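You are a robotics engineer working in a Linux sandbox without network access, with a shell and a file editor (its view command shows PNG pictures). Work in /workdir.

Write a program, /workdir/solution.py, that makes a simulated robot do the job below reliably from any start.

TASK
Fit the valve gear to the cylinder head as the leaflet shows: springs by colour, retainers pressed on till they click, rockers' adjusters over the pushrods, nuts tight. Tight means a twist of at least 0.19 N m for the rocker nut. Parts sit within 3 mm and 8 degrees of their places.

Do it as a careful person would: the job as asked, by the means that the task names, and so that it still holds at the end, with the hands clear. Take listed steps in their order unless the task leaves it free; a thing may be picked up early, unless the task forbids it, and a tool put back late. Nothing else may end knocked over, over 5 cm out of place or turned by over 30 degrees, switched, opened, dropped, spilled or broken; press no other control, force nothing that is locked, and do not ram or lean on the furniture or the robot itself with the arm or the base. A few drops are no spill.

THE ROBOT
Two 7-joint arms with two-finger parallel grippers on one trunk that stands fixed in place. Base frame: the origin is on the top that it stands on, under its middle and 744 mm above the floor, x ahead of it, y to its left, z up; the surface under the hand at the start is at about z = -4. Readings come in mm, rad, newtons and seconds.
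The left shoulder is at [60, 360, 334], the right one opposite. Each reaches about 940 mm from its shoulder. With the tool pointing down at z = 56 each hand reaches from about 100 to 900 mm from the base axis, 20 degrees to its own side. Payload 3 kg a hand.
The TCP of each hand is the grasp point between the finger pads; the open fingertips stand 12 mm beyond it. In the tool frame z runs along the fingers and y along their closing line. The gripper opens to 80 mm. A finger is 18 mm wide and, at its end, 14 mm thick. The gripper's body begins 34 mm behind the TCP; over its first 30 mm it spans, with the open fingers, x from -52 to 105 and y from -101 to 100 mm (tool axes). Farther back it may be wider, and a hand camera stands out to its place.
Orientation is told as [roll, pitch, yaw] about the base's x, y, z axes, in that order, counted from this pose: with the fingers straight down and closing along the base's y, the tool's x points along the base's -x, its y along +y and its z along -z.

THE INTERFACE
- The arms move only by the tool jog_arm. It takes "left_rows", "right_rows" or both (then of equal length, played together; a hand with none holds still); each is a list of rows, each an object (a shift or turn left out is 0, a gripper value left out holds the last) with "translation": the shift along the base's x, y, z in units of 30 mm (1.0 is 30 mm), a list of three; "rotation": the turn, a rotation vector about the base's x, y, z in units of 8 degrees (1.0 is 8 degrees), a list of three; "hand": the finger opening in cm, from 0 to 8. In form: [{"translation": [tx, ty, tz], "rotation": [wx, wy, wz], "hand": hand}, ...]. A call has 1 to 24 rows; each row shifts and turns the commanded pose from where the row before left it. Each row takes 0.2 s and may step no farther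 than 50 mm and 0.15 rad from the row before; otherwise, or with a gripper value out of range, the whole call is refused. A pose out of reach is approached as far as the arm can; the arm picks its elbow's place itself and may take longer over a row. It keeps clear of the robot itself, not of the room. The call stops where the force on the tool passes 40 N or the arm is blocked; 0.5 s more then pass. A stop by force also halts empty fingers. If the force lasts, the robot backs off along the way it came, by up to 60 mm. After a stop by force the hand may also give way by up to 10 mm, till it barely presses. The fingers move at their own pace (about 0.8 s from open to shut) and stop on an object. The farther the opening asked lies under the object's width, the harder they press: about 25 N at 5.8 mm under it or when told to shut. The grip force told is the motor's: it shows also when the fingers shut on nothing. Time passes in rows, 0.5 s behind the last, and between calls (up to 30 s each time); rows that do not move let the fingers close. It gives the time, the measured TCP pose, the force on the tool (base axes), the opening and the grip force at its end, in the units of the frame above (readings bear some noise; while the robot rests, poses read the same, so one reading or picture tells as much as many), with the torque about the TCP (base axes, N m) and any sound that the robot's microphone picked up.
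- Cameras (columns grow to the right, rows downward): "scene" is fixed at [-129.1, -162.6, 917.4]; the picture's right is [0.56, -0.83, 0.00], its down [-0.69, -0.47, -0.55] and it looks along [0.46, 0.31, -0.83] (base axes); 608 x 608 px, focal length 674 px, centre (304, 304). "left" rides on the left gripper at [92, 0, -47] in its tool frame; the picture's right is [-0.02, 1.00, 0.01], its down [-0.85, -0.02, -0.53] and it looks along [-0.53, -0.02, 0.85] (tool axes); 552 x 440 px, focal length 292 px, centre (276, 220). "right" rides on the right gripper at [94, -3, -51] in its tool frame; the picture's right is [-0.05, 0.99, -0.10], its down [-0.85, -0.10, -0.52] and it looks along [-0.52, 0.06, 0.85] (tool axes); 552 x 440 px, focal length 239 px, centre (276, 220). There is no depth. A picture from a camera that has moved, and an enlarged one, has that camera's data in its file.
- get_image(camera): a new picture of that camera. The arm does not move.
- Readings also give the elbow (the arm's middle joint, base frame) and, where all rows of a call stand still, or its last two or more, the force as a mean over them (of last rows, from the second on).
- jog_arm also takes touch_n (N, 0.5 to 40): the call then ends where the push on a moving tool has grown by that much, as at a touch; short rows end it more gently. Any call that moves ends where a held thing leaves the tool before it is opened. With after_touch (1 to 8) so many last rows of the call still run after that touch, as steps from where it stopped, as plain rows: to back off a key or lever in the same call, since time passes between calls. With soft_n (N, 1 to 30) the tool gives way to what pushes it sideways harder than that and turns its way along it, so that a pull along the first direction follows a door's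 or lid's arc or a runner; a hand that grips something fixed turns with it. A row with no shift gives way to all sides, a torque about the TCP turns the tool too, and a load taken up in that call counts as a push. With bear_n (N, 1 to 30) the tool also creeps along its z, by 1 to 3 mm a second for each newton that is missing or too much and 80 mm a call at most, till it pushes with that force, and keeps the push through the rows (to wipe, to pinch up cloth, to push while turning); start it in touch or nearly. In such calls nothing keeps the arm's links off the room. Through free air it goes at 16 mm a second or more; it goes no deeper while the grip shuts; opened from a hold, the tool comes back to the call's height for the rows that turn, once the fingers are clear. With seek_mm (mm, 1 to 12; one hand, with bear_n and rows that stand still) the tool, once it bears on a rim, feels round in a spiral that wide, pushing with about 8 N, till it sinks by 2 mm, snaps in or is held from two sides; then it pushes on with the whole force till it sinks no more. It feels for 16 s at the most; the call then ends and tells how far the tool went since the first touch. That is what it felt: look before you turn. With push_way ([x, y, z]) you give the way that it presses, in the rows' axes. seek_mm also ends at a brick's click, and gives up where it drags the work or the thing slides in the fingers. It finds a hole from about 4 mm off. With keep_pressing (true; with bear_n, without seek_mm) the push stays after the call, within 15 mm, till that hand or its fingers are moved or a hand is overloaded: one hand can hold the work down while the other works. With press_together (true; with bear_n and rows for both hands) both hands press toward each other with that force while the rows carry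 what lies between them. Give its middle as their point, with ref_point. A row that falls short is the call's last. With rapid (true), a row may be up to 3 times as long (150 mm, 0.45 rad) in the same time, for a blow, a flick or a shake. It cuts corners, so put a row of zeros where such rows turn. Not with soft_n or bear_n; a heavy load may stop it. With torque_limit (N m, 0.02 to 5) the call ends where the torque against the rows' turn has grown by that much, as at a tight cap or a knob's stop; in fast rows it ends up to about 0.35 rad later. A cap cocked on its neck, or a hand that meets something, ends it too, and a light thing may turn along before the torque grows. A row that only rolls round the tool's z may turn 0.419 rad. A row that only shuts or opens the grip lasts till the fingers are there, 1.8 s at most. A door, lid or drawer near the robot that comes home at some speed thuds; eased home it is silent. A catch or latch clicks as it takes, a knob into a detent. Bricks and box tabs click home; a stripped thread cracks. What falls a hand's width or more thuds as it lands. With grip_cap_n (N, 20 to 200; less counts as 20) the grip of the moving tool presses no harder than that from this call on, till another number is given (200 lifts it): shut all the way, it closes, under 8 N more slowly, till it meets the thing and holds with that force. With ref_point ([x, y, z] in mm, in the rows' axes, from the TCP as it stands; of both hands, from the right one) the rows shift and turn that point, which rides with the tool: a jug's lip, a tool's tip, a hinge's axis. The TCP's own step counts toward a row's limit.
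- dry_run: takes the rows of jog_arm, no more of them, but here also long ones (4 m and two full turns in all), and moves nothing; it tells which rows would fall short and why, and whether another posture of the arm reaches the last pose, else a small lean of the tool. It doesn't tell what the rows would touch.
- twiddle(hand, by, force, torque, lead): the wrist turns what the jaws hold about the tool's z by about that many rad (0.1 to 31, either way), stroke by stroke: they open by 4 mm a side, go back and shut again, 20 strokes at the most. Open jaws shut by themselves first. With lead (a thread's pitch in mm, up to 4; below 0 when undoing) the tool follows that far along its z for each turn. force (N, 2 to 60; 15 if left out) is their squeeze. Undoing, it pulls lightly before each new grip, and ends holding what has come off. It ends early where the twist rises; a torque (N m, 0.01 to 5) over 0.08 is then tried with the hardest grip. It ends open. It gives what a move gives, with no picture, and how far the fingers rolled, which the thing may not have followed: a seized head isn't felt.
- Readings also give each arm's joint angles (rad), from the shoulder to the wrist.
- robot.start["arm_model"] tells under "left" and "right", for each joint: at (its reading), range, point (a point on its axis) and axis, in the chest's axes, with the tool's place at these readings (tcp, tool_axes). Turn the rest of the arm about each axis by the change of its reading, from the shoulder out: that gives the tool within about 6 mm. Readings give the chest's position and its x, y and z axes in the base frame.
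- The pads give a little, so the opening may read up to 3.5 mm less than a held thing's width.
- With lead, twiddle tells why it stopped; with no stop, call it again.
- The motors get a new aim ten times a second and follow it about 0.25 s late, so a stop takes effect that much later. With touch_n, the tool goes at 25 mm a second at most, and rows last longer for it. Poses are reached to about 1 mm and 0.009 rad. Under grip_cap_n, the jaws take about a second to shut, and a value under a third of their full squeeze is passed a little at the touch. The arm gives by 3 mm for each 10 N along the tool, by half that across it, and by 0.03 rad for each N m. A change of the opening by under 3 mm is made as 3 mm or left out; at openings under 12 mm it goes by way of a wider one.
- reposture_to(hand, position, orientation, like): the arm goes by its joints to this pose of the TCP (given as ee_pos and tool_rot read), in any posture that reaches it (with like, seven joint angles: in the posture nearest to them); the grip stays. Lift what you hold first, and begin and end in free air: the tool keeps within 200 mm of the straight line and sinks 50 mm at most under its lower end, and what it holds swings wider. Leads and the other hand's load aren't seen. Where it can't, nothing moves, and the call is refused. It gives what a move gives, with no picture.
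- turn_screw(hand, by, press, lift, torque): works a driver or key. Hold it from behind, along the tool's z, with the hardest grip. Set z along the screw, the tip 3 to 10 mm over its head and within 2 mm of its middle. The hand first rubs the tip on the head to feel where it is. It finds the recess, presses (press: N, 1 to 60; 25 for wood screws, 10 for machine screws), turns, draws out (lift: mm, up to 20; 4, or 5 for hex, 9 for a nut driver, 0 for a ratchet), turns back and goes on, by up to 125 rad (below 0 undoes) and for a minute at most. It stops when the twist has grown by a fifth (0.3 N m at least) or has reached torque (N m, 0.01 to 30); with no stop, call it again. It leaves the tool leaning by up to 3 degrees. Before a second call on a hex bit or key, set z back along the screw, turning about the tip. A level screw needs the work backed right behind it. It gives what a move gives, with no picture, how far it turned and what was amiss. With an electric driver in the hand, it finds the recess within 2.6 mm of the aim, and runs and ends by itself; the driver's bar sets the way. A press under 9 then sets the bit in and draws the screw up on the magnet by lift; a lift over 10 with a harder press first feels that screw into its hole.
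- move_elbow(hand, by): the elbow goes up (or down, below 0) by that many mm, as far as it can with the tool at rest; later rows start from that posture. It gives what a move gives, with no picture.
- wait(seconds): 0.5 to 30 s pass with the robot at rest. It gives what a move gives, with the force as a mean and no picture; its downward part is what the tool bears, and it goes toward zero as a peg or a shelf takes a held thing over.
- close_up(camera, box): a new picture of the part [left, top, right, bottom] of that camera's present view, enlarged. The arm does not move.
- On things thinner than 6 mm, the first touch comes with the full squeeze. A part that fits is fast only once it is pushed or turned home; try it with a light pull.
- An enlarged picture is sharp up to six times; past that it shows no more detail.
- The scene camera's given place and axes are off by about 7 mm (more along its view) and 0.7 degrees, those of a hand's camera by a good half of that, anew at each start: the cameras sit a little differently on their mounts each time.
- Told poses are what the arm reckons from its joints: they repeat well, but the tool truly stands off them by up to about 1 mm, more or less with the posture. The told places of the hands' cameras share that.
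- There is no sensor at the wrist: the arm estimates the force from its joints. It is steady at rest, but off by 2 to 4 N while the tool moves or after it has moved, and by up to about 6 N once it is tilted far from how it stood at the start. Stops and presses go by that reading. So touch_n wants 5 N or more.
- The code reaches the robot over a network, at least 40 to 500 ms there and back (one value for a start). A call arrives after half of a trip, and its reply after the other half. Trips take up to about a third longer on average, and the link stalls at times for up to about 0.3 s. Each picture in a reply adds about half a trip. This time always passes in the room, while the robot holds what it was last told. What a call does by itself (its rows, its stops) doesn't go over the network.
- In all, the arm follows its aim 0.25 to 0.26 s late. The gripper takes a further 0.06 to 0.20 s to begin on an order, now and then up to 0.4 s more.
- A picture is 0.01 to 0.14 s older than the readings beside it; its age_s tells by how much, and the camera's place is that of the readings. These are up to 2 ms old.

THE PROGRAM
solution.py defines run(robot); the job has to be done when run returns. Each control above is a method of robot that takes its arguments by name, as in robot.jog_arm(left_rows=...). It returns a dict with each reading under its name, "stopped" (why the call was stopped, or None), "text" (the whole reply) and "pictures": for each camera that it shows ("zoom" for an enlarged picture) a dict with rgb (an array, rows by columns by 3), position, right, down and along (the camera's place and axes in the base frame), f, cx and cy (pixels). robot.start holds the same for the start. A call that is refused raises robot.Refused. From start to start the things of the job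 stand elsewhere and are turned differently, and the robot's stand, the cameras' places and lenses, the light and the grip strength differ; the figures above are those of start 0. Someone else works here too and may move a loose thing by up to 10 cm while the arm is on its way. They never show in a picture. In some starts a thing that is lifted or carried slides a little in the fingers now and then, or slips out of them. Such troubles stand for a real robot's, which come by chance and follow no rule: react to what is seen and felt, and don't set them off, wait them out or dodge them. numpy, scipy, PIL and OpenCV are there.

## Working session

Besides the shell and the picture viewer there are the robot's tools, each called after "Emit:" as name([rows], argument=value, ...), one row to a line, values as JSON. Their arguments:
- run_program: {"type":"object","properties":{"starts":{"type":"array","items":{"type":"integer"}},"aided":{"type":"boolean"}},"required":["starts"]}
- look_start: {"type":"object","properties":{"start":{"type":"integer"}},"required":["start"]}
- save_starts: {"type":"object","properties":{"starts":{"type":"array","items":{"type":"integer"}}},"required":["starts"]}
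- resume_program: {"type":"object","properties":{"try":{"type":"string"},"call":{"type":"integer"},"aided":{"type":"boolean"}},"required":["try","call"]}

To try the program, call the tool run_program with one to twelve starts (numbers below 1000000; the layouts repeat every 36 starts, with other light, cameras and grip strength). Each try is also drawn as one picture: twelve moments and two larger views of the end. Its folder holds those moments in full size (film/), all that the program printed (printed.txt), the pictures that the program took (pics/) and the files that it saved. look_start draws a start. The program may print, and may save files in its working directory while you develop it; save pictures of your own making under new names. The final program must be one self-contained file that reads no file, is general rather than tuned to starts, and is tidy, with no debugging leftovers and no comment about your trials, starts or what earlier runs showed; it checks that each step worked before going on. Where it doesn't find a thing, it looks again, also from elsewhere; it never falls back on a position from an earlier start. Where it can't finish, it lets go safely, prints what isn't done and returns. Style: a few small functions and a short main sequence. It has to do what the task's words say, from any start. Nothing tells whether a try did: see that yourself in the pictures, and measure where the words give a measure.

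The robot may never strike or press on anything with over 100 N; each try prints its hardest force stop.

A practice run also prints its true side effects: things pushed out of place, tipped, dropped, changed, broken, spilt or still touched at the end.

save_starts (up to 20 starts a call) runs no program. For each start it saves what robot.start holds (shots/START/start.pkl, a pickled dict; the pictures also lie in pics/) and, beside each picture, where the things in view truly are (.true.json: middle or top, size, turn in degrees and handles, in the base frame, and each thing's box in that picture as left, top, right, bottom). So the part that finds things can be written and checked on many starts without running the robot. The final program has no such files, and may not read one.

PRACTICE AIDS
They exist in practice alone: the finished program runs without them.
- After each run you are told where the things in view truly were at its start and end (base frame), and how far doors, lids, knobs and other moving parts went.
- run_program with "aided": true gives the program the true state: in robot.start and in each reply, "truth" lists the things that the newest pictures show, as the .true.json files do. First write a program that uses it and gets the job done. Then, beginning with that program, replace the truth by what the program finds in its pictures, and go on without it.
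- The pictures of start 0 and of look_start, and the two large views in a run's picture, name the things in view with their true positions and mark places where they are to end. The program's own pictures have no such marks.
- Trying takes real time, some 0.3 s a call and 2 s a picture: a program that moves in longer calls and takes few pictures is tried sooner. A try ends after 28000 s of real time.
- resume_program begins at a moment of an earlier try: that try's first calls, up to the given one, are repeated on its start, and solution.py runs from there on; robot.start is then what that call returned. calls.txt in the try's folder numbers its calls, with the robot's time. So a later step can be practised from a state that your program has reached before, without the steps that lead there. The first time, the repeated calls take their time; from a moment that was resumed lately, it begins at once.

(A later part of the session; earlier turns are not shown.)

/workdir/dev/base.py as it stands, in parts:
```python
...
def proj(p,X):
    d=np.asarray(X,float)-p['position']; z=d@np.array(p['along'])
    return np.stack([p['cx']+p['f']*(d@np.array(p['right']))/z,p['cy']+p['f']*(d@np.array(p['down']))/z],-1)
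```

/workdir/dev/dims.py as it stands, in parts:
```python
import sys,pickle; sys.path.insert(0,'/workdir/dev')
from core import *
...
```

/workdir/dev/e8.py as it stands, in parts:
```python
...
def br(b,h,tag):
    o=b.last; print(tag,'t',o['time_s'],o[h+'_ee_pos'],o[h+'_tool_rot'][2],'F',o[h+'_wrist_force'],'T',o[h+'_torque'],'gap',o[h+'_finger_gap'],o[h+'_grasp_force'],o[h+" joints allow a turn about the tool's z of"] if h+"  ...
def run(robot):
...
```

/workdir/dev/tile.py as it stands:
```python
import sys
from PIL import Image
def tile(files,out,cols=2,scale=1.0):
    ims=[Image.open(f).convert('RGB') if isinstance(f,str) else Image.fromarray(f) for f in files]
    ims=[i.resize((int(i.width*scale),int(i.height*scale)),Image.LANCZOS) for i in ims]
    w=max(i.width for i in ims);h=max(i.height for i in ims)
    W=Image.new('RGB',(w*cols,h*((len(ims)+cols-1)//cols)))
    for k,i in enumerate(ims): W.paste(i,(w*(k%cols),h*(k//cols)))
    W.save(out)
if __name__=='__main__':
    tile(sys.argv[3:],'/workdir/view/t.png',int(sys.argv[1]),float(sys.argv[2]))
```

```bash
cd /workdir
mkdir -p src && cat > src/a_geometry.py <<'EOF'
import itertools

import cv2
import numpy as np
from numpy.linalg import inv, norm
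from scipy.spatial import ConvexHull
from scipy.spatial.transform import Rotation

# ---------------------------------------------------------------- geometry

UP = np.array([0.0, 0.0, 1.0])


def frame(place=(0, 0, 0), turn=(0, 0, 0), scale=1.0):
    """A 4 x 4 pose from a place and a rotation vector."""
    pose = np.eye(4)
    pose[:3, :3] = cv2.Rodrigues(np.array(turn, float))[0] * scale
    pose[:3, 3] = place
    return pose


def turned(x=0.0, y=0.0, z=0.0):
    return frame(turn=(x, y, z))


def shifted(x=0.0, y=0.0, z=0.0):
    return frame((x, y, z))


def apply(pose, points):
    return np.asarray(points, float) @ pose[:3, :3].T + pose[:3, 3]


def box(x0, x1, y0, y1, z0, z1):
    return np.array(list(itertools.product((x0, x1), (y0, y1), (z0, z1))), float)


def lathe(x, y, *profile, sides=20):
    """The corners of an upright turned solid, from (radius, height) pairs."""
    a = np.arange(sides) * 2 * np.pi / sides
    return np.vstack([np.c_[x + 1.01 * r * np.sin(a), y + 1.01 * r * np.cos(a), z + 0 * a] for r, z in profile])


def drum(x, y, radius, z0, z1, sides=20):
    return lathe(x, y, (radius, z0), (radius, z1), sides=sides)


class Shape:
    """A union of convex solids, with points strung along their edges."""

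    def __init__(self, solids, spacing=2.5):
        self.solids, self.planes, rows = solids, [], []
        for corners in solids:
            hull = ConvexHull(corners)
            normals = hull.equations[:, :3]
            self.planes.append(np.unique(hull.equations.round(5), axis=0))
            for i, k in np.ndindex(hull.neighbors.shape):
                j = hull.neighbors[i, k]
                if i < j and normals[i] @ normals[j] < 0.9999:
                    a, b = corners[np.delete(hull.simplices[i], k)]
                    count = int(norm(b - a) / spacing + 0.7)
                    rows += [(a + (n + 0.5) / count * (b - a), (b - a) / norm(b - a), normals[i], normals[j])
                             for n in range(count)]
        self.points, self.tangents, self.left, self.right = np.array(rows).transpose(1, 0, 2)
        self.sharp = (self.left * self.right).sum(1) < 0.8

    def hides(self, eye, points):
        """Which of the points the shape hides from the eye."""
        hidden = np.zeros(len(points), bool)
        rays = points - eye
        end = 1 - 0.6 / norm(rays, axis=1)
        for planes in self.planes:
            slope = planes[:, :3] @ rays.T + 1e-9
            cut = -(planes[:, :3] @ eye + planes[:, 3])[:, None] / slope
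            enter, leave = np.where(slope < 0, cut, 0).max(0), np.where(slope > 0, cut, 2).min(0)
            hidden |= (enter < leave - 1e-4) & (enter < end)
        return hidden

    def edges(self, eye):
        """The indices of the points on the creases and outlines that the eye sees."""
        rays = eye - self.points
        a, b = (rays * self.left).sum(1) > 0, (rays * self.right).sum(1) > 0
        index = np.flatnonzero((a != b) | (self.sharp & a & b))
        return index[~self.hides(eye, self.points[index])]


EOF
cat > src/b_parts.py <<'EOF'
# ---------------------------------------------------------------- the parts, in nominal mm
# The head's origin is the middle of its deck: x along the studs, y toward the pushrods.
# A part's origin is its middle, z up as it is fitted; a rocker's adjuster lies at +y.

STATIONS = (-78, -26, 26, 78)
SPAN = 32
LABEL_Y = -51.6
DECK = 46
BOARD = 11.5


def head_solids():
    solids = [box(-115.5, 115.5, -57.7, 57.7, -DECK, 0), box(-122.8, 122.8, -52, 64.8, -5.8, -3.3)]
    for x in STATIONS:
        solids += [box(x - 13.5, x + 13.5, -11.8, 11.8, 0, 40), drum(x, 0, 4, 40, 69),
                   box(x - 13.5, x - 10.6, -11.8, 11.8, 40, 43.2), box(x + 10.6, x + 13.5, -11.8, 11.8, 40, 43.2),
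                   drum(x, -SPAN, 3.5, 5, 45), lathe(x, -SPAN, (7.6, 0), (7.6, 8.4), (5.8, 11.3)),
                   drum(x, SPAN, 6.5, -0.1, 0.02), box(x - 10.8, x + 10.8, -56.1, -47.2, -0.1, 0.1)]
    return solids


def rocker_solids():
    solids = [box(-10, 10, -12, 12, -9, 9), drum(0, 0, 4.5, -9.02, 9.02),
              lathe(0, -SPAN, (5.4, -2.6), (6.9, -0.6), (6.9, 4.3), (5.4, 6.3)),
              lathe(0, SPAN, (5.1, -2.3), (6.1, -0.8), (6.1, 5.6), (5.1, 7.1)),
              drum(0, SPAN, 5.9, 7.1, 11.1, sides=6), drum(0, SPAN, 2.9, 11.1, 14.3, sides=10)]
    return solids + [np.vstack([box(-5.7, 5.7, 11.9 * s, 12 * s, -4, 7.5), box(-4.3, 4.3, 29 * s, 29.1 * s, -0.7, 5.6)])
                     for s in (-1, 1)]


EOF
cat > src/c_view.py <<'EOF'
# ---------------------------------------------------------------- pictures

def hand_pose(reading, side):
    """The TCP's pose with z up the gripper, y along the closing line and the camera at -x."""
    pose = frame(reading[side + "_ee_pos"])
    pose[:3, :3] = Rotation.from_euler("xyz", reading[side + "_tool_rot"]).as_matrix()
    return pose


def finger_solids(gap):
    g = gap / 2
    return [solid * (1, s, 1) for s in (-1, 1) for solid in (
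        box(-10.5, 10.5, g - 1, g + 15.5, -13.5, 8),
        np.vstack([box(-11, 11, g + 7, g + 16, 6, 7), box(-12, 12, g + 9, g + 26, 24, 35)]))]


class View:
    """A hand camera's picture, with the shapes that stand in its way."""

    def __init__(self, picture, hand, gap):
        self.rgb = cv2.GaussianBlur(picture["rgb"].astype(np.float32), (0, 0), 0.7)
        self.focal, self.centre = picture["f"], np.array([picture["cx"], picture["cy"]]) - 0.5
        self.pose = frame(picture["position"])
        self.pose[:3, :3] = Rotation.from_matrix(np.c_[picture["right"], picture["down"], picture["along"]]).as_matrix()
        self.screens = [(Shape(finger_solids(gap), 30), hand)]

    def project(self, points):
        return self.centre + self.focal * points[..., :2] / np.maximum(points[..., 2:], 1)

    def pixels(self, points):
        return self.project(apply(inv(self.pose), points))

    def on_level(self, pixels, z):
        rays = np.c_[(np.reshape(pixels, (-1, 2)) - self.centre) / self.focal, np.ones(len(pixels))] @ self.pose[:3, :3].T
        return self.pose[:3, 3] + rays * (z - self.pose[2, 3]) / np.minimum(rays[:, 2:], -0.05)

    def colours(self, pixels):
        grid = np.atleast_2d(pixels[..., 0]).astype(np.float32), np.atleast_2d(pixels[..., 1]).astype(np.float32)
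        return cv2.remap(self.rgb, *grid, cv2.INTER_LINEAR, borderMode=cv2.BORDER_REPLICATE).reshape(*pixels.shape[:-1], 3)

    def shows(self, points):
        pixels = self.pixels(points)
        seen = (pixels > 2).all(1) & (pixels < np.array(self.rgb.shape[1::-1]) - 3).all(1)
        for shape, pose in self.screens:
            seen[seen] = ~shape.hides(apply(inv(pose), self.pose[:3, 3]), apply(inv(pose), points[seen]))
        return seen

    def outline(self, shape, pose):
        """The shape's edge points in sight and their directions, in its own frame."""
        index = shape.edges(apply(inv(pose), self.pose[:3, 3]))
        index = index[self.shows(apply(pose, shape.points[index]))]
        return shape.points[index], shape.tangents[index]

    def match(self, points, tangents, relative, reach):
        """The picture's nearest edges across an outline: their pixels, normals and strengths."""
        pixels = self.project(apply(relative, points))
        along = self.project(apply(relative, points + 0.1 * tangents)) - pixels
        along /= norm(along, axis=1, keepdims=True) + 1e-9
        normal = along[:, ::-1] * (1, -1)
        step = max(0.5, reach / 12)
        offsets = np.arange(-reach - 2 * step, reach + 2.01 * step, step)
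        lines = pixels[:, None] + offsets[:, None] * normal[:, None]
        profile = sum(self.colours(lines + k * along[:, None]) for k in (-1.5, 0, 1.5)) / 3
        slope = norm(profile[:, 2:] - profile[:, :-2], axis=2) / (2 * step) / (profile.mean((1, 2)) + 25)[:, None]
        a, m, b = slope[:, :-2], slope[:, 1:-1], slope[:, 2:]
        merit = ((m >= a) & (m > b)) * m / (m + 0.1) * np.exp(-(offsets[2:-2] / reach) ** 2)
        k = np.arange(len(pixels)), merit.argmax(1)
        shift = offsets[2 + k[1]] + step * np.clip(0.5 * (b[k] - a[k]) / (2 * m[k] - a[k] - b[k] + 1e-9), -1, 1)
        return pixels + shift[:, None] * normal, normal, (merit[k] > 0) * m[k] ** 2 / (m[k] ** 2 + 0.06 ** 2)


def adjust(shape, views, place, spread, reaches):
    """Robust least squares for the x with which place(x, view) lays the shape on the pictures' edges."""
    spread = np.array(spread, float)
    x, support = np.zeros(len(spread)), 0.0
    for n, reach in enumerate(reaches):
        if n % 3 == 0:
            sights = [(view, inv(view.pose), *view.outline(shape, place(x * spread, view))) for view in views]
            sights = [sight for sight in sights if len(sight[2]) > 8]
        if not sights:
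            return x * spread, 0.0
        rows, weights = [], []
        for view, to_camera, points, tangents in sights:
            poses = [to_camera @ place((x + dx) * spread, view) for dx in np.r_[[0 * x], 1e-3 * np.eye(len(x))]]
            target, normal, strength = view.match(points, tangents, poses[0], reach)
            rows.append([((view.project(apply(pose, points)) - target) * normal).sum(1) for pose in poses])
            weights.append(strength)
        rows, strength = np.hstack(rows), np.concatenate(weights)
        error, slopes, step = rows[0], (rows[1:] - rows[0]).T / 1e-3, 0 * x
        for _ in range(5):
            weight = strength / (1 + ((error + slopes @ step) / max(0.5, reach / 4)) ** 2) / reach ** 2
            step = -np.linalg.solve(slopes.T @ (slopes * weight[:, None]) + np.eye(len(x)), slopes.T @ (weight * error) + x)
        x += step
        support = np.mean(strength * np.exp(-(error + slopes @ step) ** 2))
    return x * spread, support


def fit(shape, pose, views, spread, reaches):
    """The pose, moved and turned about its own axes, that suits the views best, and its share of true edges."""
    x, support = adjust(shape, views, lambda x, view: pose @ frame(x[:3], x[3:]), spread, reaches)
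    return pose @ frame(x[:3], x[3:]), support


EOF
cat > dev/data.py <<'EOF'
import sys,glob,pickle,time
sys.path.insert(0,'/workdir/dev')
from tile import tile
import numpy as np
np.set_printoptions(precision=2,suppress=True,linewidth=200)
def load_src(g,upto='z'):
    for f in sorted(glob.glob('/workdir/src/*.py')):
        if f.split('/')[-1][0]<=upto: exec(compile(open(f).read(),f,'exec'),g)
def folder(k): return [d for n in ('009','010','011','012') for d in glob.glob(f'/workdir/runs/{n}_start{k}')][0]
def raw(k,n): return pickle.load(open(f'{folder(k)}/{n}.pkl','rb'))
def truth(k):
    out=[]
    for f in sorted(glob.glob(folder(k)+'/*.pkl')):
        for t in pickle.load(open(f,'rb'))['truth']:
            if not any(t['name']==u['name'] and np.linalg.norm(np.subtract(t['centre'],u['centre']))<8 for u in out): out.append(t)
    return out
EOF
cat > dev/h1.py <<'EOF'
from data import *
load_src(globals(),'c')
def view(k,n):
    p=raw(k,n); h='left' if 'left' in n else 'right'
    v=View(p,hand_pose(p['read'],h),p['read'][h+'_finger_gap']); v.side=h; return v
HEAD=Shape(head_solids(),4)
def label_spots(view):
    r,g,b=view.rgb.transpose(2,0,1)+8
    spots=[]
    for mask in ((r>1.7*g)&(g<1.35*b+5),(b>1.35*r)&(b>1.15*g)):
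        mask=cv2.morphologyEx(mask.astype(np.uint8),cv2.MORPH_CLOSE,np.ones((5,5),np.uint8))
        _,_,stats,mid=cv2.connectedComponentsWithStats(mask)
        spots+=[m for s,m in zip(stats,mid) if 30<s[4]<3000]
    return spots
def head_guesses(view,z):
    P=view.on_level(label_spots(view),z)
    for a,b in itertools.permutations(P,2):
        s=norm(b-a)/156
        if .85<s<1.15 and all(norm(P-(a+t*(b-a)),axis=1).min()<6 for t in (1/3,2/3)):
            yield frame((a+b)/2,(0,0,np.arctan2(*(b-a)[1::-1])),s)@shifted(y=-LABEL_Y)
if __name__=='__main__':
  out={}
  for k in map(int,sys.argv[1:]) if sys.argv[1:] else range(36):
    t0=time.time()
    S=[view(k,f'S{h}{i}') for h in ('left','right') for i in range(4)]
    C=[view(k,f'C{h}{i}') for h in ('left','right') for i in range(4)]
    F=[fit(HEAD,g,[v],[5,5,1,0,0,.05],[6,4,3,2]) for v in S for g in head_guesses(v,52)]
    F.sort(key=lambda f:-f[1]); H=F[0][0]
    def place(x,v):
        c=x[5:11] if v.side=='left' else x[11:17]
        T=H@frame(x[:3]+x[17:]*(1 if v.side=='left' else -1),(0,0,x[3]),1+x[4])
        return v.pose@inv(frame(c[:3],c[3:]))@inv(v.pose)@T
    cam=[3,3,4,.007,.007,.007]
    x,sup=adjust(HEAD,S+C,place,[5,5,8,.02,.03]+cam*2+[.3]*3,[16,16,12,12,8,6,4,3,2,2,2])
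    T=[t for t in truth(k) if t['name']=='cylinder head'][0]
    Hf=H@frame(x[:3],(0,0,x[3]),1+x[4]); s=norm(Hf[:3,0])
    print(k,np.array([f[1] for f in F][:6]),'sup %.2f'%sup,'s %.3f %.3f'%(s,T['size'][0]/246),'dxy',apply(Hf,[0,1.5,0])[:2]-T['centre'][:2],'dz %.1f %.1f'%(Hf[2,3]-46*s-T['foot_top_z'][0],Hf[2,3]+70*s-T['foot_top_z'][1]),'arms',x[17:],'t %.1f'%(time.time()-t0),flush=True)
    out[k]=(Hf,s,{'left':frame(x[5:8],x[8:11]),'right':frame(x[11:14],x[14:17])})
  if len(out)==36: pickle.dump(out,open('dev/cal.pkl','wb'))
EOF
OMP_NUM_THREADS=1 python3 dev/h1.py
```

```text
Traceback (most recent call last):
  File "/workdir/dev/h1.py", line 28, in <module>
    F.sort(key=lambda f:-f[1]); H=F[0][0]
                                  ~^^^
IndexError: list index out of range
```

```bash
cd /workdir && cat > dev/h0.py <<'EOF'
from h1 import *
for k in range(0,36,2):
    T=[t for t in truth(k) if t['name']=='cylinder head'][0]; s=T['size'][0]/246
    H=frame([*T['centre'][:2],T['foot_top_z'][0]+46*s],(0,0,np.radians(T['yaw'])),s)@shifted(y=-1.5)
    for n in ('Sleft2','Sright3'):
        v=view(k,n); 
        c=[np.median(v.colours(v.pixels(apply(H,[[x+d,LABEL_Y,0] for d in (-8,8)]))),0).astype(int) for x in STATIONS]
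        print(k,n,*c,v.colours(v.pixels(apply(H,[[0,45,0]])))[0].astype(int),len(label_spots(v)),len(list(head_guesses(v,52))))
EOF
python3 dev/h0.py; d=runs/010_start0; python3 dev/tile.py 2 1.3 $d/Sleft2.png $d/Sright3.png
```

```text
0 Sleft2 [222 177 180] [114 133 204] [ 94 121 206] [202  98  96] [183 177 183] 4 0
0 Sright3 [165 139 132] [146 151 167] [155 160 177] [194 171 166] [172 171 166] 4 0
2 Sleft2 [211 127 113] [110 121 176] [113 123 177] [204 122 107] [163 149 140] 8 0
2 Sright3 [209 151 130] [ 91 132 211] [ 94 134 213] [208 120  95] [180 194 178] 3 0
4 Sleft2 [177 113 112] [ 97 122 162] [ 91 119 162] [180 102  98] [137 136 126] 11 0
4 Sright3 [240 198 197] [170 189 224] [128 158 210] [232 132 136] [198 189 181] 5 0
6 Sleft2 [189 101  95] [152 142 137] [156 148 144] [138 129 125] [140 132 128] 8 0
6 Sright3 [171 173 160] [168 175 168] [154 159 154] [178 166 155] [201 193 182] 11 0
8 Sleft2 [200 101  99] [ 98 132 191] [107 139 191] [223 146 141] [161 154 144] 9 0
8 Sright3 [220 108 101] [104 149 197] [119 158 196] [237 207 193] [190 192 169] 7 0
10 Sleft2 [240 198 182] [149 176 227] [141 172 232] [248 178 159] [187 189 168] 10 0
10 Sright3 [228 193 191] [137 162 214] [165 186 229] [240 178 177] [196 194 190] 7 0
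12 Sleft2 [225 185 156] [189 197 204] [208 212 207] [218 193 163] [162 158 133] 13 2
12 Sright3 [221 102  90] [101 132 236] [101 130 228] [220 122 115] [185 178 187] 7 0
14 Sleft2 [231 117 124] [141 173 236] [194 210 241] [234 209 212] [188 184 181] 6 0
14 Sright3 [204 148 143] [151 158 183] [148 159 189] [221 139 138] [189 174 164] 9 0
16 Sleft2 [193 183 162] [203 210 207] [198 206 202] [221 206 186] [175 173 150] 12 0
16 Sright3 [218 120 106] [ 99 138 233] [101 140 235] [220 114  99] [187 186 182] 4 0
18 Sleft2 [203 140 130] [162 180 197] [180 192 201] [216 190 176] [157 152 134] 12 2
18 Sright3 [187 167 151] [158 176 181] [155 175 188] [194 148 133] [166 171 155] 5 0
20 Sleft2 [76 88 74] [73 85 73] [74 87 74] [80 94 80] [113 105  99] 7 0
20 Sright3 [181 108 108] [ 97 115 159] [ 92 110 154] [154  94  91] [130 127 123] 11 0
22 Sleft2 [192 172 162] [164 161 164] [129 121 112] [126 120 111] [178 171 159] 11 0
22 Sright3 [192 181 162] [166 162 149] [163 157 149] [169 142 123] [177 163 143] 15 0
24 Sleft2 [195 113 100] [170 181 200] [186 190 193] [189 183 166] [139 133 116] 13 0
24 Sright3 [196 186 200] [130 171 244] [117 162 242] [192 144 153] [130 151 160] 12 0
26 Sleft2 [191 164 158] [155 164 184] [164 174 198] [170 139 128] [158 156 153] 7 0
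26 Sright3 [197 143 130] [172 176 187] [194 195 198] [217 179 164] [166 152 136] 11 4
28 Sleft2 [216 101  91] [ 88 122 180] [ 88 121 178] [208  98  90] [231 221 204] 8 0
28 Sright3 [160 157 151] [165 163 157] [170 167 163] [169 167 162] [226 226 221] 6 0
30 Sleft2 [170 173 164] [125 127 126] [137 139 131] [162 165 157] [175 179 172] 9 0
30 Sright3 [133 155 144] [141 167 162] [140 166 160] [144 167 159] [176 207 200] 12 0
32 Sleft2 [219 175 161] [178 188 213] [197 206 223] [230 200 186] [183 181 166] 5 0
32 Sright3 [201  95  79] [ 89 129 186] [ 98 138 197] [216 109  92] [192 192 171] 5 0
34 Sleft2 [100 107  95] [ 94 105  97] [ 94 103  91] [100 102  82] [150 162 150] 15 0
34 Sright3 [171 131 129] [142 144 176] [149 150 181] [183 153 153] [160 152 156] 7 0
```

View /workdir/view/t.png

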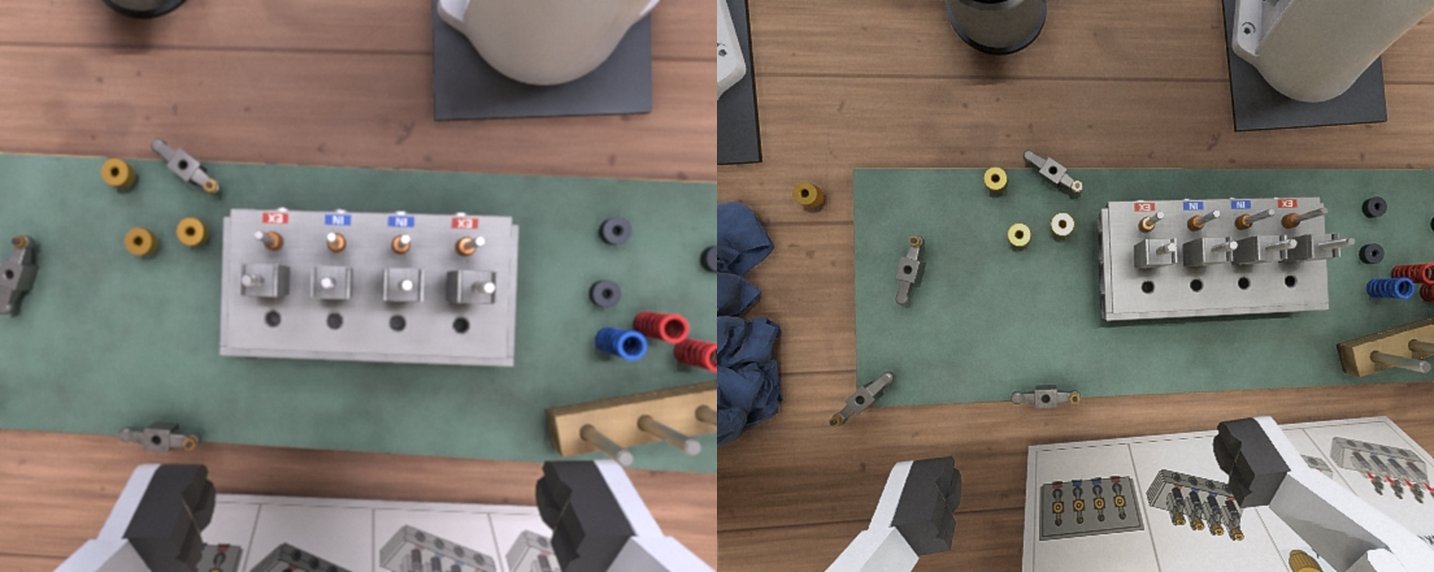

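```bash
cd /workdir && python3 - <<'EOF'
s=open('dev/h1.py').read()
a=s.index('def label_spots'); b=s.index("if __name__")
s=s[:a]+'''def peaks(score,count,size):
    rows,cols=np.nonzero((score>=cv2.dilate(score,np.ones((size,size))))&(score>0))
    order=np.argsort(-score[rows,cols])[:count]
    return np.c_[cols,rows][order]
def head_guesses(view,z):
    r,g,b=np.log(view.rgb+25).transpose(2,0,1)
    size=4*view.focal/(view.pose[2,3]-z)
    spot=lambda im:cv2.GaussianBlur(im,(0,0),size)-cv2.GaussianBlur(im,(0,0),2*size)
    for score,y in ((-spot(r+g+b),SPAN),(spot(r+b-2*g)+abs(spot(r-b)),LABEL_Y)):
        P=view.on_level(peaks(score,40,9),z)
        for a,b in itertools.permutations(P,2):
            s=norm(b-a)/156
            if .85<s<1.15 and all(norm(P-(a+t*(b-a)),axis=1).min()<4 for t in (1/3,2/3)):
                yield frame((a+b)/2,(0,0,np.arctan2(*(b-a)[1::-1])),s)@shifted(y=-y)
'''+s[b:]
open('dev/h1.py','w').write(s)
EOF
OMP_NUM_THREADS=1 python3 dev/h1.py
```

```text
0 [0.69 0.69 0.63 0.62 0.59 0.57] sup 0.61 s 0.932 0.931 dxy [-0.28  0.31] dz 1.4 0.5 arms [ 0.04 -0.17 -0.4 ] t 1.7
1 [0.74 0.71 0.7  0.65 0.5  0.46] sup 0.66 s 1.027 1.028 dxy [0.59 0.15] dz 0.3 0.5 arms [-0.05  0.03  0.23] t 1.6
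2 [0.7  0.66 0.64 0.52 0.49 0.42] sup 0.62 s 1.022 1.020 dxy [-0.06 -0.23] dz -0.8 -0.2 arms [ 0.43 -0.01 -0.24] t 1.5
3 [0.67 0.65 0.64 0.63 0.48 0.38] sup 0.62 s 0.989 0.988 dxy [0.14 0.5 ] dz -0.6 -0.9 arms [-0.05 -0.07 -0.09] t 1.3
4 [0.74 0.72 0.68 0.66 0.47 0.46] sup 0.64 s 0.979 0.976 dxy [-0.02  0.41] dz -0.8 -0.2 arms [ 0.63  0.48 -0.22] t 1.6
5 [0.67 0.65 0.63 0.62 0.34 0.34] sup 0.60 s 1.077 1.077 dxy [-0.11  0.47] dz 0.0 -0.1 arms [ 0.25  0.16 -0.03] t 1.5
6 [0.76 0.71 0.71 0.46 0.41 0.38] sup 0.66 s 1.075 1.077 dxy [-0.23  0.14] dz -0.5 0.1 arms [-0.73 -0.09  0.19] t 1.6
7 [0.65 0.64 0.62 0.59 0.58 0.52] sup 0.60 s 0.926 0.927 dxy [ 0.19 -0.26] dz -0.1 -0.7 arms [-0.07  0.12  0.07] t 1.6
8 [0.78 0.75 0.68 0.65 0.49 0.41] sup 0.64 s 1.065 1.065 dxy [0.11 0.11] dz 0.3 -0.2 arms [ 0.01 -0.15  0.21] t 1.6
9 [0.7  0.69 0.64 0.44 0.42 0.4 ] sup 0.61 s 1.061 1.061 dxy [ 0.13 -0.45] dz -0.7 -0.5 arms [ 0.03  0.06 -0.1 ] t 1.7
10 [0.7  0.64 0.64 0.51 0.47 0.47] sup 0.60 s 1.047 1.045 dxy [0.1  0.74] dz -0.1 -0.7 arms [ 0.23  0.   -0.07] t 1.5
11 [0.63 0.63 0.61 0.42 0.36 0.32] sup 0.58 s 1.070 1.069 dxy [-0.3  -0.86] dz 0.4 0.5 arms [-0.28  0.21  0.02] t 1.5
12 [0.73 0.7  0.68 0.54 0.44 0.43] sup 0.66 s 1.015 1.016 dxy [ 0.26 -0.47] dz 0.6 0.3 arms [ 0.11 -0.06 -0.11] t 1.4
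13 [0.71 0.7  0.67 0.67 0.55 0.47] sup 0.66 s 1.008 1.008 dxy [0.29 0.31] dz 0.2 0.1 arms [-0.   -0.   -0.13] t 1.6
14 [0.71 0.7  0.66 0.48 0.48 0.44] sup 0.65 s 0.969 0.972 dxy [ 0.01 -0.06] dz -1.4 -1.0 arms [-0.03 -0.11 -0.3 ] t 1.8
15 [0.71 0.7  0.7  0.44 0.4  0.38] sup 0.65 s 1.048 1.049 dxy [ 0.17 -0.3 ] dz 0.2 -0.2 arms [-0.26  0.38  0.06] t 1.5
16 [0.72 0.71 0.71 0.66 0.45 0.45] sup 0.67 s 0.936 0.935 dxy [-0.01 -0.08] dz 0.3 -0.2 arms [ 0.46  0.42 -0.12] t 1.6
17 [0.68 0.68 0.67 0.64 0.44 0.41] sup 0.63 s 0.983 0.984 dxy [-0.1   0.65] dz 0.1 0.1 arms [-0.06  0.14  0.08] t 1.7
18 [0.78 0.76 0.75 0.75 0.5  0.49] sup 0.70 s 0.995 0.996 dxy [ 0.42 -0.5 ] dz -0.1 -0.8 arms [-0.35 -0.29 -0.03] t 1.9
19 [0.74 0.7  0.7  0.7  0.6  0.54] sup 0.67 s 0.942 0.943 dxy [0.15 0.28] dz -0.8 -0.5 arms [ 0.3  -0.41 -0.29] t 1.9
20 [0.71 0.69 0.61 0.61 0.61 0.57] sup 0.61 s 0.944 0.943 dxy [ 0.49 -0.3 ] dz 0.1 -0.3 arms [0.23 0.3  0.02] t 2.0
21 [0.7  0.7  0.57 0.57 0.56 0.54] sup 0.61 s 0.971 0.972 dxy [0.56 0.66] dz 0.0 -0.3 arms [-0.01 -0.06  0.  ] t 1.8
22 [0.72 0.72 0.7  0.67 0.6  0.49] sup 0.67 s 1.046 1.049 dxy [-0.67 -0.29] dz -0.3 0.0 arms [-0.19  0.22  0.07] t 1.8
23 [0.69 0.68 0.66 0.66 0.65 0.57] sup 0.62 s 0.973 0.972 dxy [ 0.35 -0.45] dz 0.7 0.6 arms [-0.01 -0.12  0.11] t 1.8
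24 [0.7  0.61 0.59 0.48 0.38 0.36] sup 0.60 s 1.021 1.020 dxy [-0.36 -0.  ] dz 0.5 0.0 arms [ 0.21  0.17 -0.02] t 1.5
25 [0.67 0.64 0.62 0.44 0.42 0.41] sup 0.62 s 1.072 1.073 dxy [-0.13 -0.47] dz -0.3 0.1 arms [-0.06  0.19 -0.06] t 1.7
26 [0.75 0.69 0.41 0.4  0.36 0.35] sup 0.67 s 1.008 1.008 dxy [ 0.63 -0.75] dz -0.4 -0.5 arms [-0.22 -0.57  0.4 ] t 1.5
27 [0.72 0.71 0.7  0.7  0.55 0.45] sup 0.66 s 1.075 1.073 dxy [-0.02  0.05] dz -0.9 -0.2 arms [ 0.02 -0.27 -0.08] t 1.7
28 [0.73 0.73 0.58 0.56 0.45 0.44] sup 0.44 s 0.958 0.959 dxy [2.82 0.29] dz 1.8 2.0 arms [-0.49  2.01 -0.18] t 1.8
29 [0.71 0.69 0.66 0.58 0.56 0.41] sup 0.65 s 0.966 0.967 dxy [0.67 0.56] dz -0.5 -0.5 arms [-0.02 -0.   -0.07] t 1.6
30 [0.68 0.63 0.62 0.4  0.38 0.36] sup 0.62 s 0.930 0.931 dxy [0.15 0.09] dz -0.3 -0.5 arms [ 0.26 -0.21 -0.05] t 1.5
31 [0.73 0.73 0.71 0.69 0.62 0.61] sup 0.66 s 0.928 0.931 dxy [0.55 0.33] dz -0.4 -0.8 arms [ 0.05  0.01 -0.06] t 1.6
32 [0.73 0.6  0.6  0.6  0.6  0.59] sup 0.62 s 0.924 0.927 dxy [ 0.37 -0.46] dz -0.4 -0.2 arms [ 0.18  0.11 -0.05] t 1.9
33 [0.72 0.72 0.7  0.69 0.52 0.51] sup 0.67 s 1.019 1.020 dxy [-0.09  0.11] dz 0.6 -0.3 arms [-0.36  0.16  0.31] t 1.8
34 [0.73 0.67 0.65 0.63 0.62 0.53] sup 0.63 s 0.921 0.923 dxy [ 0.44 -0.07] dz 0.4 -0.8 arms [ 0.48 -0.14  0.25] t 1.5
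35 [0.72 0.72 0.69 0.61 0.6  0.54] sup 0.62 s 0.971 0.972 dxy [-0.03  0.62] dz 0.1 -0.3 arms [-0.11  0.16  0.09] t 1.8
```

```bash
cd /workdir && cat > dev/h2.py <<'EOF'
from h1 import *
out={}
for k in range(36):
    T=[t for t in truth(k) if t['name']=='cylinder head'][0]; line=f'{k}'; out[k]={}
    for h in ('right','left'):
        S=[view(k,f'S{h}{i}') for i in range(4)]; C=[view(k,f'C{h}{i}') for i in range(4)]
        F=[fit(HEAD,g,[v],[5,5,0,0,0,.05],[6,4,3,2])+(v,) for v in S for g in head_guesses(v,52)]
        if not F: line+=' | none'; continue
        H0,sup0,v0=max(F,key=lambda f:f[1]); R=[]
        for grow in (.96,1,1.04):
            H=v0.pose@frame(scale=grow)@inv(v0.pose)@H0
            place=lambda x,v:v.pose@inv(v.pose@frame(x[5:8],x[8:]))@H@frame(x[:3],(0,0,x[3]),1+x[4])
            x,sup=adjust(HEAD,S+C,place,[5,5,8,.02,.03,3,3,4,.007,.007,.007],[16,16,12,12,8,6,4,3,2,2,2])
            R.append((sup,H@frame(x[:3],(0,0,x[3]),1+x[4]),frame(x[5:8],x[8:])))
        sup,Hf,Cm=max(R,key=lambda r:r[0]); s=norm(Hf[:3,0])
        W=[]
        for v in S+C:
            v.pose=v.pose@Cm; v.screens.append((HEAD,Hf))
            P=apply(Hf,[(x,y,.5) for x in range(-104,105,13) for y in range(-40,53,13)]); P=P[v.shows(P)]
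            W+=list(v.colours(v.pixels(P))) if len(P) else []
        W=np.median(W,0); out[k][h]=(Hf,s,Cm,W)
        line+=' | %.2f %s ds %+.4f dxy %s dz %.1f W %s'%(sup0,np.array([r[0] for r in R]),s-T['size'][0]/246,(apply(Hf,[0,1.5,0])[:2]-T['centre'][:2]).round(1),Hf[2,3]-46*s-T['foot_top_z'][0],W.astype(int))
    print(line,flush=True)
pickle.dump(out,open('dev/cal.pkl','wb'))
EOF
OMP_NUM_THREADS=1 python3 dev/h2.py
```

```text
0 | 0.69 [0.67 0.67 0.52] ds -0.0029 dxy [-0.1  0.3] dz 2.8 W [121 119 114] | 0.61 [0.57 0.57 0.57] ds +0.0018 dxy [-0.5  0.3] dz 0.7 W [146 142 147]
1 | 0.58 [0.64 0.64 0.64] ds -0.0004 dxy [0.6 0.1] dz -0.5 W [183 156 139] | 0.74 [0.68 0.68 0.68] ds -0.0015 dxy [0.6 0.2] dz 0.7 W [134 123 112]
2 | 0.63 [0.6 0.6 0.6] ds +0.0021 dxy [-0.   0.2] dz -0.3 W [144 155 140] | 0.67 [0.63 0.63 0.63] ds +0.0016 dxy [-0.1 -0.7] dz -1.2 W [145 132 123]
3 | 0.63 [0.62 0.62 0.62] ds +0.0008 dxy [0.2 0.5] dz -0.6 W [138 130 120] | 0.65 [0.61 0.61 0.61] ds +0.0022 dxy [0.1 0.5] dz -0.8 W [131 129 105]
4 | 0.74 [0.68 0.68 0.38] ds +0.0023 dxy [-0.5  1.1] dz -0.3 W [162 153 145] | 0.66 [0.61 0.61 0.61] ds +0.0037 dxy [ 0.4 -0.3] dz -1.1 W [122 119 110]
5 | 0.64 [0.61 0.61 0.61] ds +0.0011 dxy [-0.2  0.8] dz 0.3 W [153 162 163] | 0.61 [0.59 0.44 0.28] ds -0.0015 dxy [0.  0.1] dz 0.1 W [132 140 120]
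6 | 0.67 [0.64 0.64 0.64] ds -0.0027 dxy [ 0.1 -0.6] dz -0.8 W [163 154 145] | 0.74 [0.69 0.69 0.69] ds -0.0025 dxy [-0.5  0.9] dz -0.4 W [111 102  94]
7 | 0.60 [0.39 0.63 0.63] ds -0.0009 dxy [ 0.1 -0.3] dz -0.3 W [154 144 148] | 0.65 [0.57 0.57 0.31] ds -0.0007 dxy [ 0.3 -0.2] dz 0.1 W [146 148 143]
8 | 0.78 [0.68 0.68 0.43] ds -0.0015 dxy [0.3 0.1] dz -0.1 W [171 172 152] | 0.63 [0.61 0.61 0.61] ds +0.0015 dxy [-0.   0.1] dz 0.4 W [145 141 131]
9 | 0.69 [0.63 0.63 0.63] ds -0.0001 dxy [ 0.1 -0.4] dz -0.5 W [111 116  98] | 0.64 [0.59 0.59 0.4 ] ds +0.0024 dxy [ 0.2 -0.5] dz -1.0 W [134 126 115]
10 | 0.66 [0.63 0.63 0.63] ds +0.0022 dxy [0.1 1. ] dz 0.3 W [167 162 156] | 0.61 [0.59 0.59 0.59] ds +0.0023 dxy [0.1 0.5] dz -0.1 W [155 155 137]
11 | 0.54 [0.6 0.6 0.6] ds +0.0000 dxy [-0.5 -1.2] dz 0.4 W [169 149 140] | 0.61 [0.57 0.57 0.46] ds +0.0017 dxy [-0.1 -0.5] dz 0.4 W [142 133 118]
12 | 0.60 [0.64 0.64 0.64] ds -0.0008 dxy [ 0.3 -0.4] dz 0.7 W [154 150 156] | 0.69 [0.67 0.67 0.67] ds -0.0012 dxy [ 0.2 -0.6] dz 0.4 W [152 148 125]
13 | 0.63 [0.66 0.66 0.66] ds -0.0004 dxy [0.3 0.3] dz 0.6 W [126 120 114] | 0.70 [0.66 0.66 0.66] ds +0.0004 dxy [0.3 0.3] dz -0.0 W [127 137 120]
14 | 0.66 [0.64 0.64 0.64] ds -0.0001 dxy [ 0.1 -0.1] dz -1.3 W [168 154 144] | 0.71 [0.65 0.65 0.65] ds -0.0033 dxy [-0.1 -0. ] dz -1.9 W [167 162 159]
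15 | 0.70 [0.65 0.65 0.65] ds -0.0001 dxy [-0.2 -0.6] dz 0.1 W [140 149 130] | 0.70 [0.64 0.64 0.64] ds -0.0006 dxy [0.5 0. ] dz 0.1 W [112 104  84]
16 | 0.71 [0.69 0.69 0.69] ds -0.0009 dxy [-0.4  0.3] dz 1.0 W [155 153 148] | 0.72 [0.66 0.66 0.66] ds +0.0015 dxy [ 0.4 -0.5] dz 0.1 W [162 161 137]
17 | 0.65 [0.62 0.62 0.62] ds -0.0007 dxy [-0.2  0.6] dz -0.1 W [120 117 112] | 0.67 [0.64 0.64 0.37] ds -0.0022 dxy [0.  0.7] dz 0.8 W [108 100  93]
18 | 0.77 [0.71 0.71 0.3 ] ds -0.0013 dxy [ 0.7 -0.9] dz -0.2 W [149 153 136] | 0.75 [0.69 0.69 0.69] ds -0.0015 dxy [ 0.2 -0.1] dz -0.2 W [128 123 109]
19 | 0.73 [0.68 0.68 0.68] ds -0.0004 dxy [0.6 0.5] dz -0.4 W [157 160 136] | 0.67 [0.67 0.67 0.67] ds -0.0013 dxy [-0.3  0. ] dz -1.3 W [159 153 147]
20 | 0.61 [0.28 0.57 0.57] ds +0.0023 dxy [ 0.2 -0.1] dz 0.0 W [126 123 118] | 0.71 [0.66 0.66 0.54] ds -0.0016 dxy [ 0.8 -0.5] dz 0.7 W [98 90 81]
21 | 0.57 [0.55 0.55 0.55] ds +0.0029 dxy [0.6 0.7] dz -0.1 W [153 159 138] | 0.70 [0.43 0.68 0.68] ds -0.0033 dxy [0.5 0.7] dz 0.4 W [144 138 117]
22 | 0.72 [0.69 0.69 0.47] ds -0.0043 dxy [-0.9 -0.5] dz -0.3 W [149 136 119] | 0.62 [0.65 0.65 0.65] ds +0.0000 dxy [-0.5 -0.1] dz -0.4 W [102  95  84]
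23 | 0.69 [0.44 0.62 0.41] ds +0.0020 dxy [ 0.5 -0.4] dz 0.5 W [151 150 133] | 0.64 [0.3  0.62 0.62] ds +0.0002 dxy [ 0.2 -0.5] dz 0.9 W [131 125 121]
24 | 0.60 [0.57 0.57 0.37] ds -0.0010 dxy [-0.5  0.2] dz 0.8 W [131 151 160] | 0.68 [0.64 0.64 0.64] ds +0.0030 dxy [-0.2 -0.2] dz 0.5 W [133 126 111]
25 | 0.66 [0.37 0.62 0.62] ds -0.0027 dxy [-0.3 -0.5] dz -0.7 W [144 139 128] | 0.62 [0.62 0.62 0.34] ds -0.0008 dxy [ 0.1 -0.4] dz -0.4 W [160 152 152]
26 | 0.73 [0.69 0.69 0.69] ds +0.0000 dxy [ 0.6 -1.4] dz -1.1 W [140 127 112] | 0.30 [0.35 0.65 0.42] ds +0.0012 dxy [ 0.7 -0.1] dz -0.7 W [130 127 118]
27 | 0.68 [0.66 0.66 0.46] ds +0.0027 dxy [0.3 0.1] dz -0.8 W [170 158 153] | 0.68 [0.65 0.65 0.65] ds +0.0015 dxy [-0.3  0. ] dz -0.9 W [141 121 100]
28 | 0.71 [0.36 0.42 0.43] ds -0.0020 dxy [ 5.7 -2.1] dz -2.0 W [164 160 154] | 0.55 [0.54 0.54 0.54] ds +0.0004 dxy [ 0.2 -0.8] dz -0.6 W [164 156 141]
29 | 0.66 [0.69 0.69 0.69] ds -0.0020 dxy [0.7 0.6] dz -0.4 W [139 144 131] | 0.66 [0.6 0.6 0.6] ds -0.0006 dxy [0.7 0.6] dz -0.9 W [102 108  91]
30 | 0.64 [0.64 0.64 0.64] ds -0.0009 dxy [0.  0.4] dz -0.3 W [130 152 145] | 0.58 [0.6 0.6 0.6] ds -0.0015 dxy [ 0.3 -0.2] dz 0.3 W [147 148 141]
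31 | 0.71 [0.68 0.68 0.68] ds -0.0039 dxy [0.5 0.4] dz -0.3 W [152 141 124] | 0.50 [0.62 0.62 0.62] ds -0.0001 dxy [0.6 0.3] dz -0.5 W [116 118 103]
32 | 0.70 [0.69 0.69 0.69] ds -0.0034 dxy [ 0.3 -0.3] dz -0.3 W [153 153 133] | 0.60 [0.57 0.57 0.57] ds -0.0023 dxy [ 0.5 -0.6] dz -0.5 W [137 134 120]
33 | 0.72 [0.68 0.68 0.68] ds -0.0021 dxy [-0.3 -0.3] dz 0.0 W [123 133 123] | 0.69 [0.65 0.65 0.65] ds -0.0013 dxy [0.1 0.5] dz 1.0 W [124 123 112]
34 | 0.72 [0.66 0.66 0.66] ds -0.0019 dxy [ 0.9 -0.1] dz -0.0 W [136 129 130] | 0.63 [0.59 0.59 0.59] ds -0.0027 dxy [-0. -0.] dz 1.1 W [124 131 117]
35 | 0.71 [0.66 0.66 0.66] ds +0.0006 dxy [-0.2  0.5] dz -0.4 W [150 142 119] | 0.61 [0.57 0.57 0.57] ds -0.0013 dxy [0.1 0.7] dz 0.1 W [146 133 118]
```

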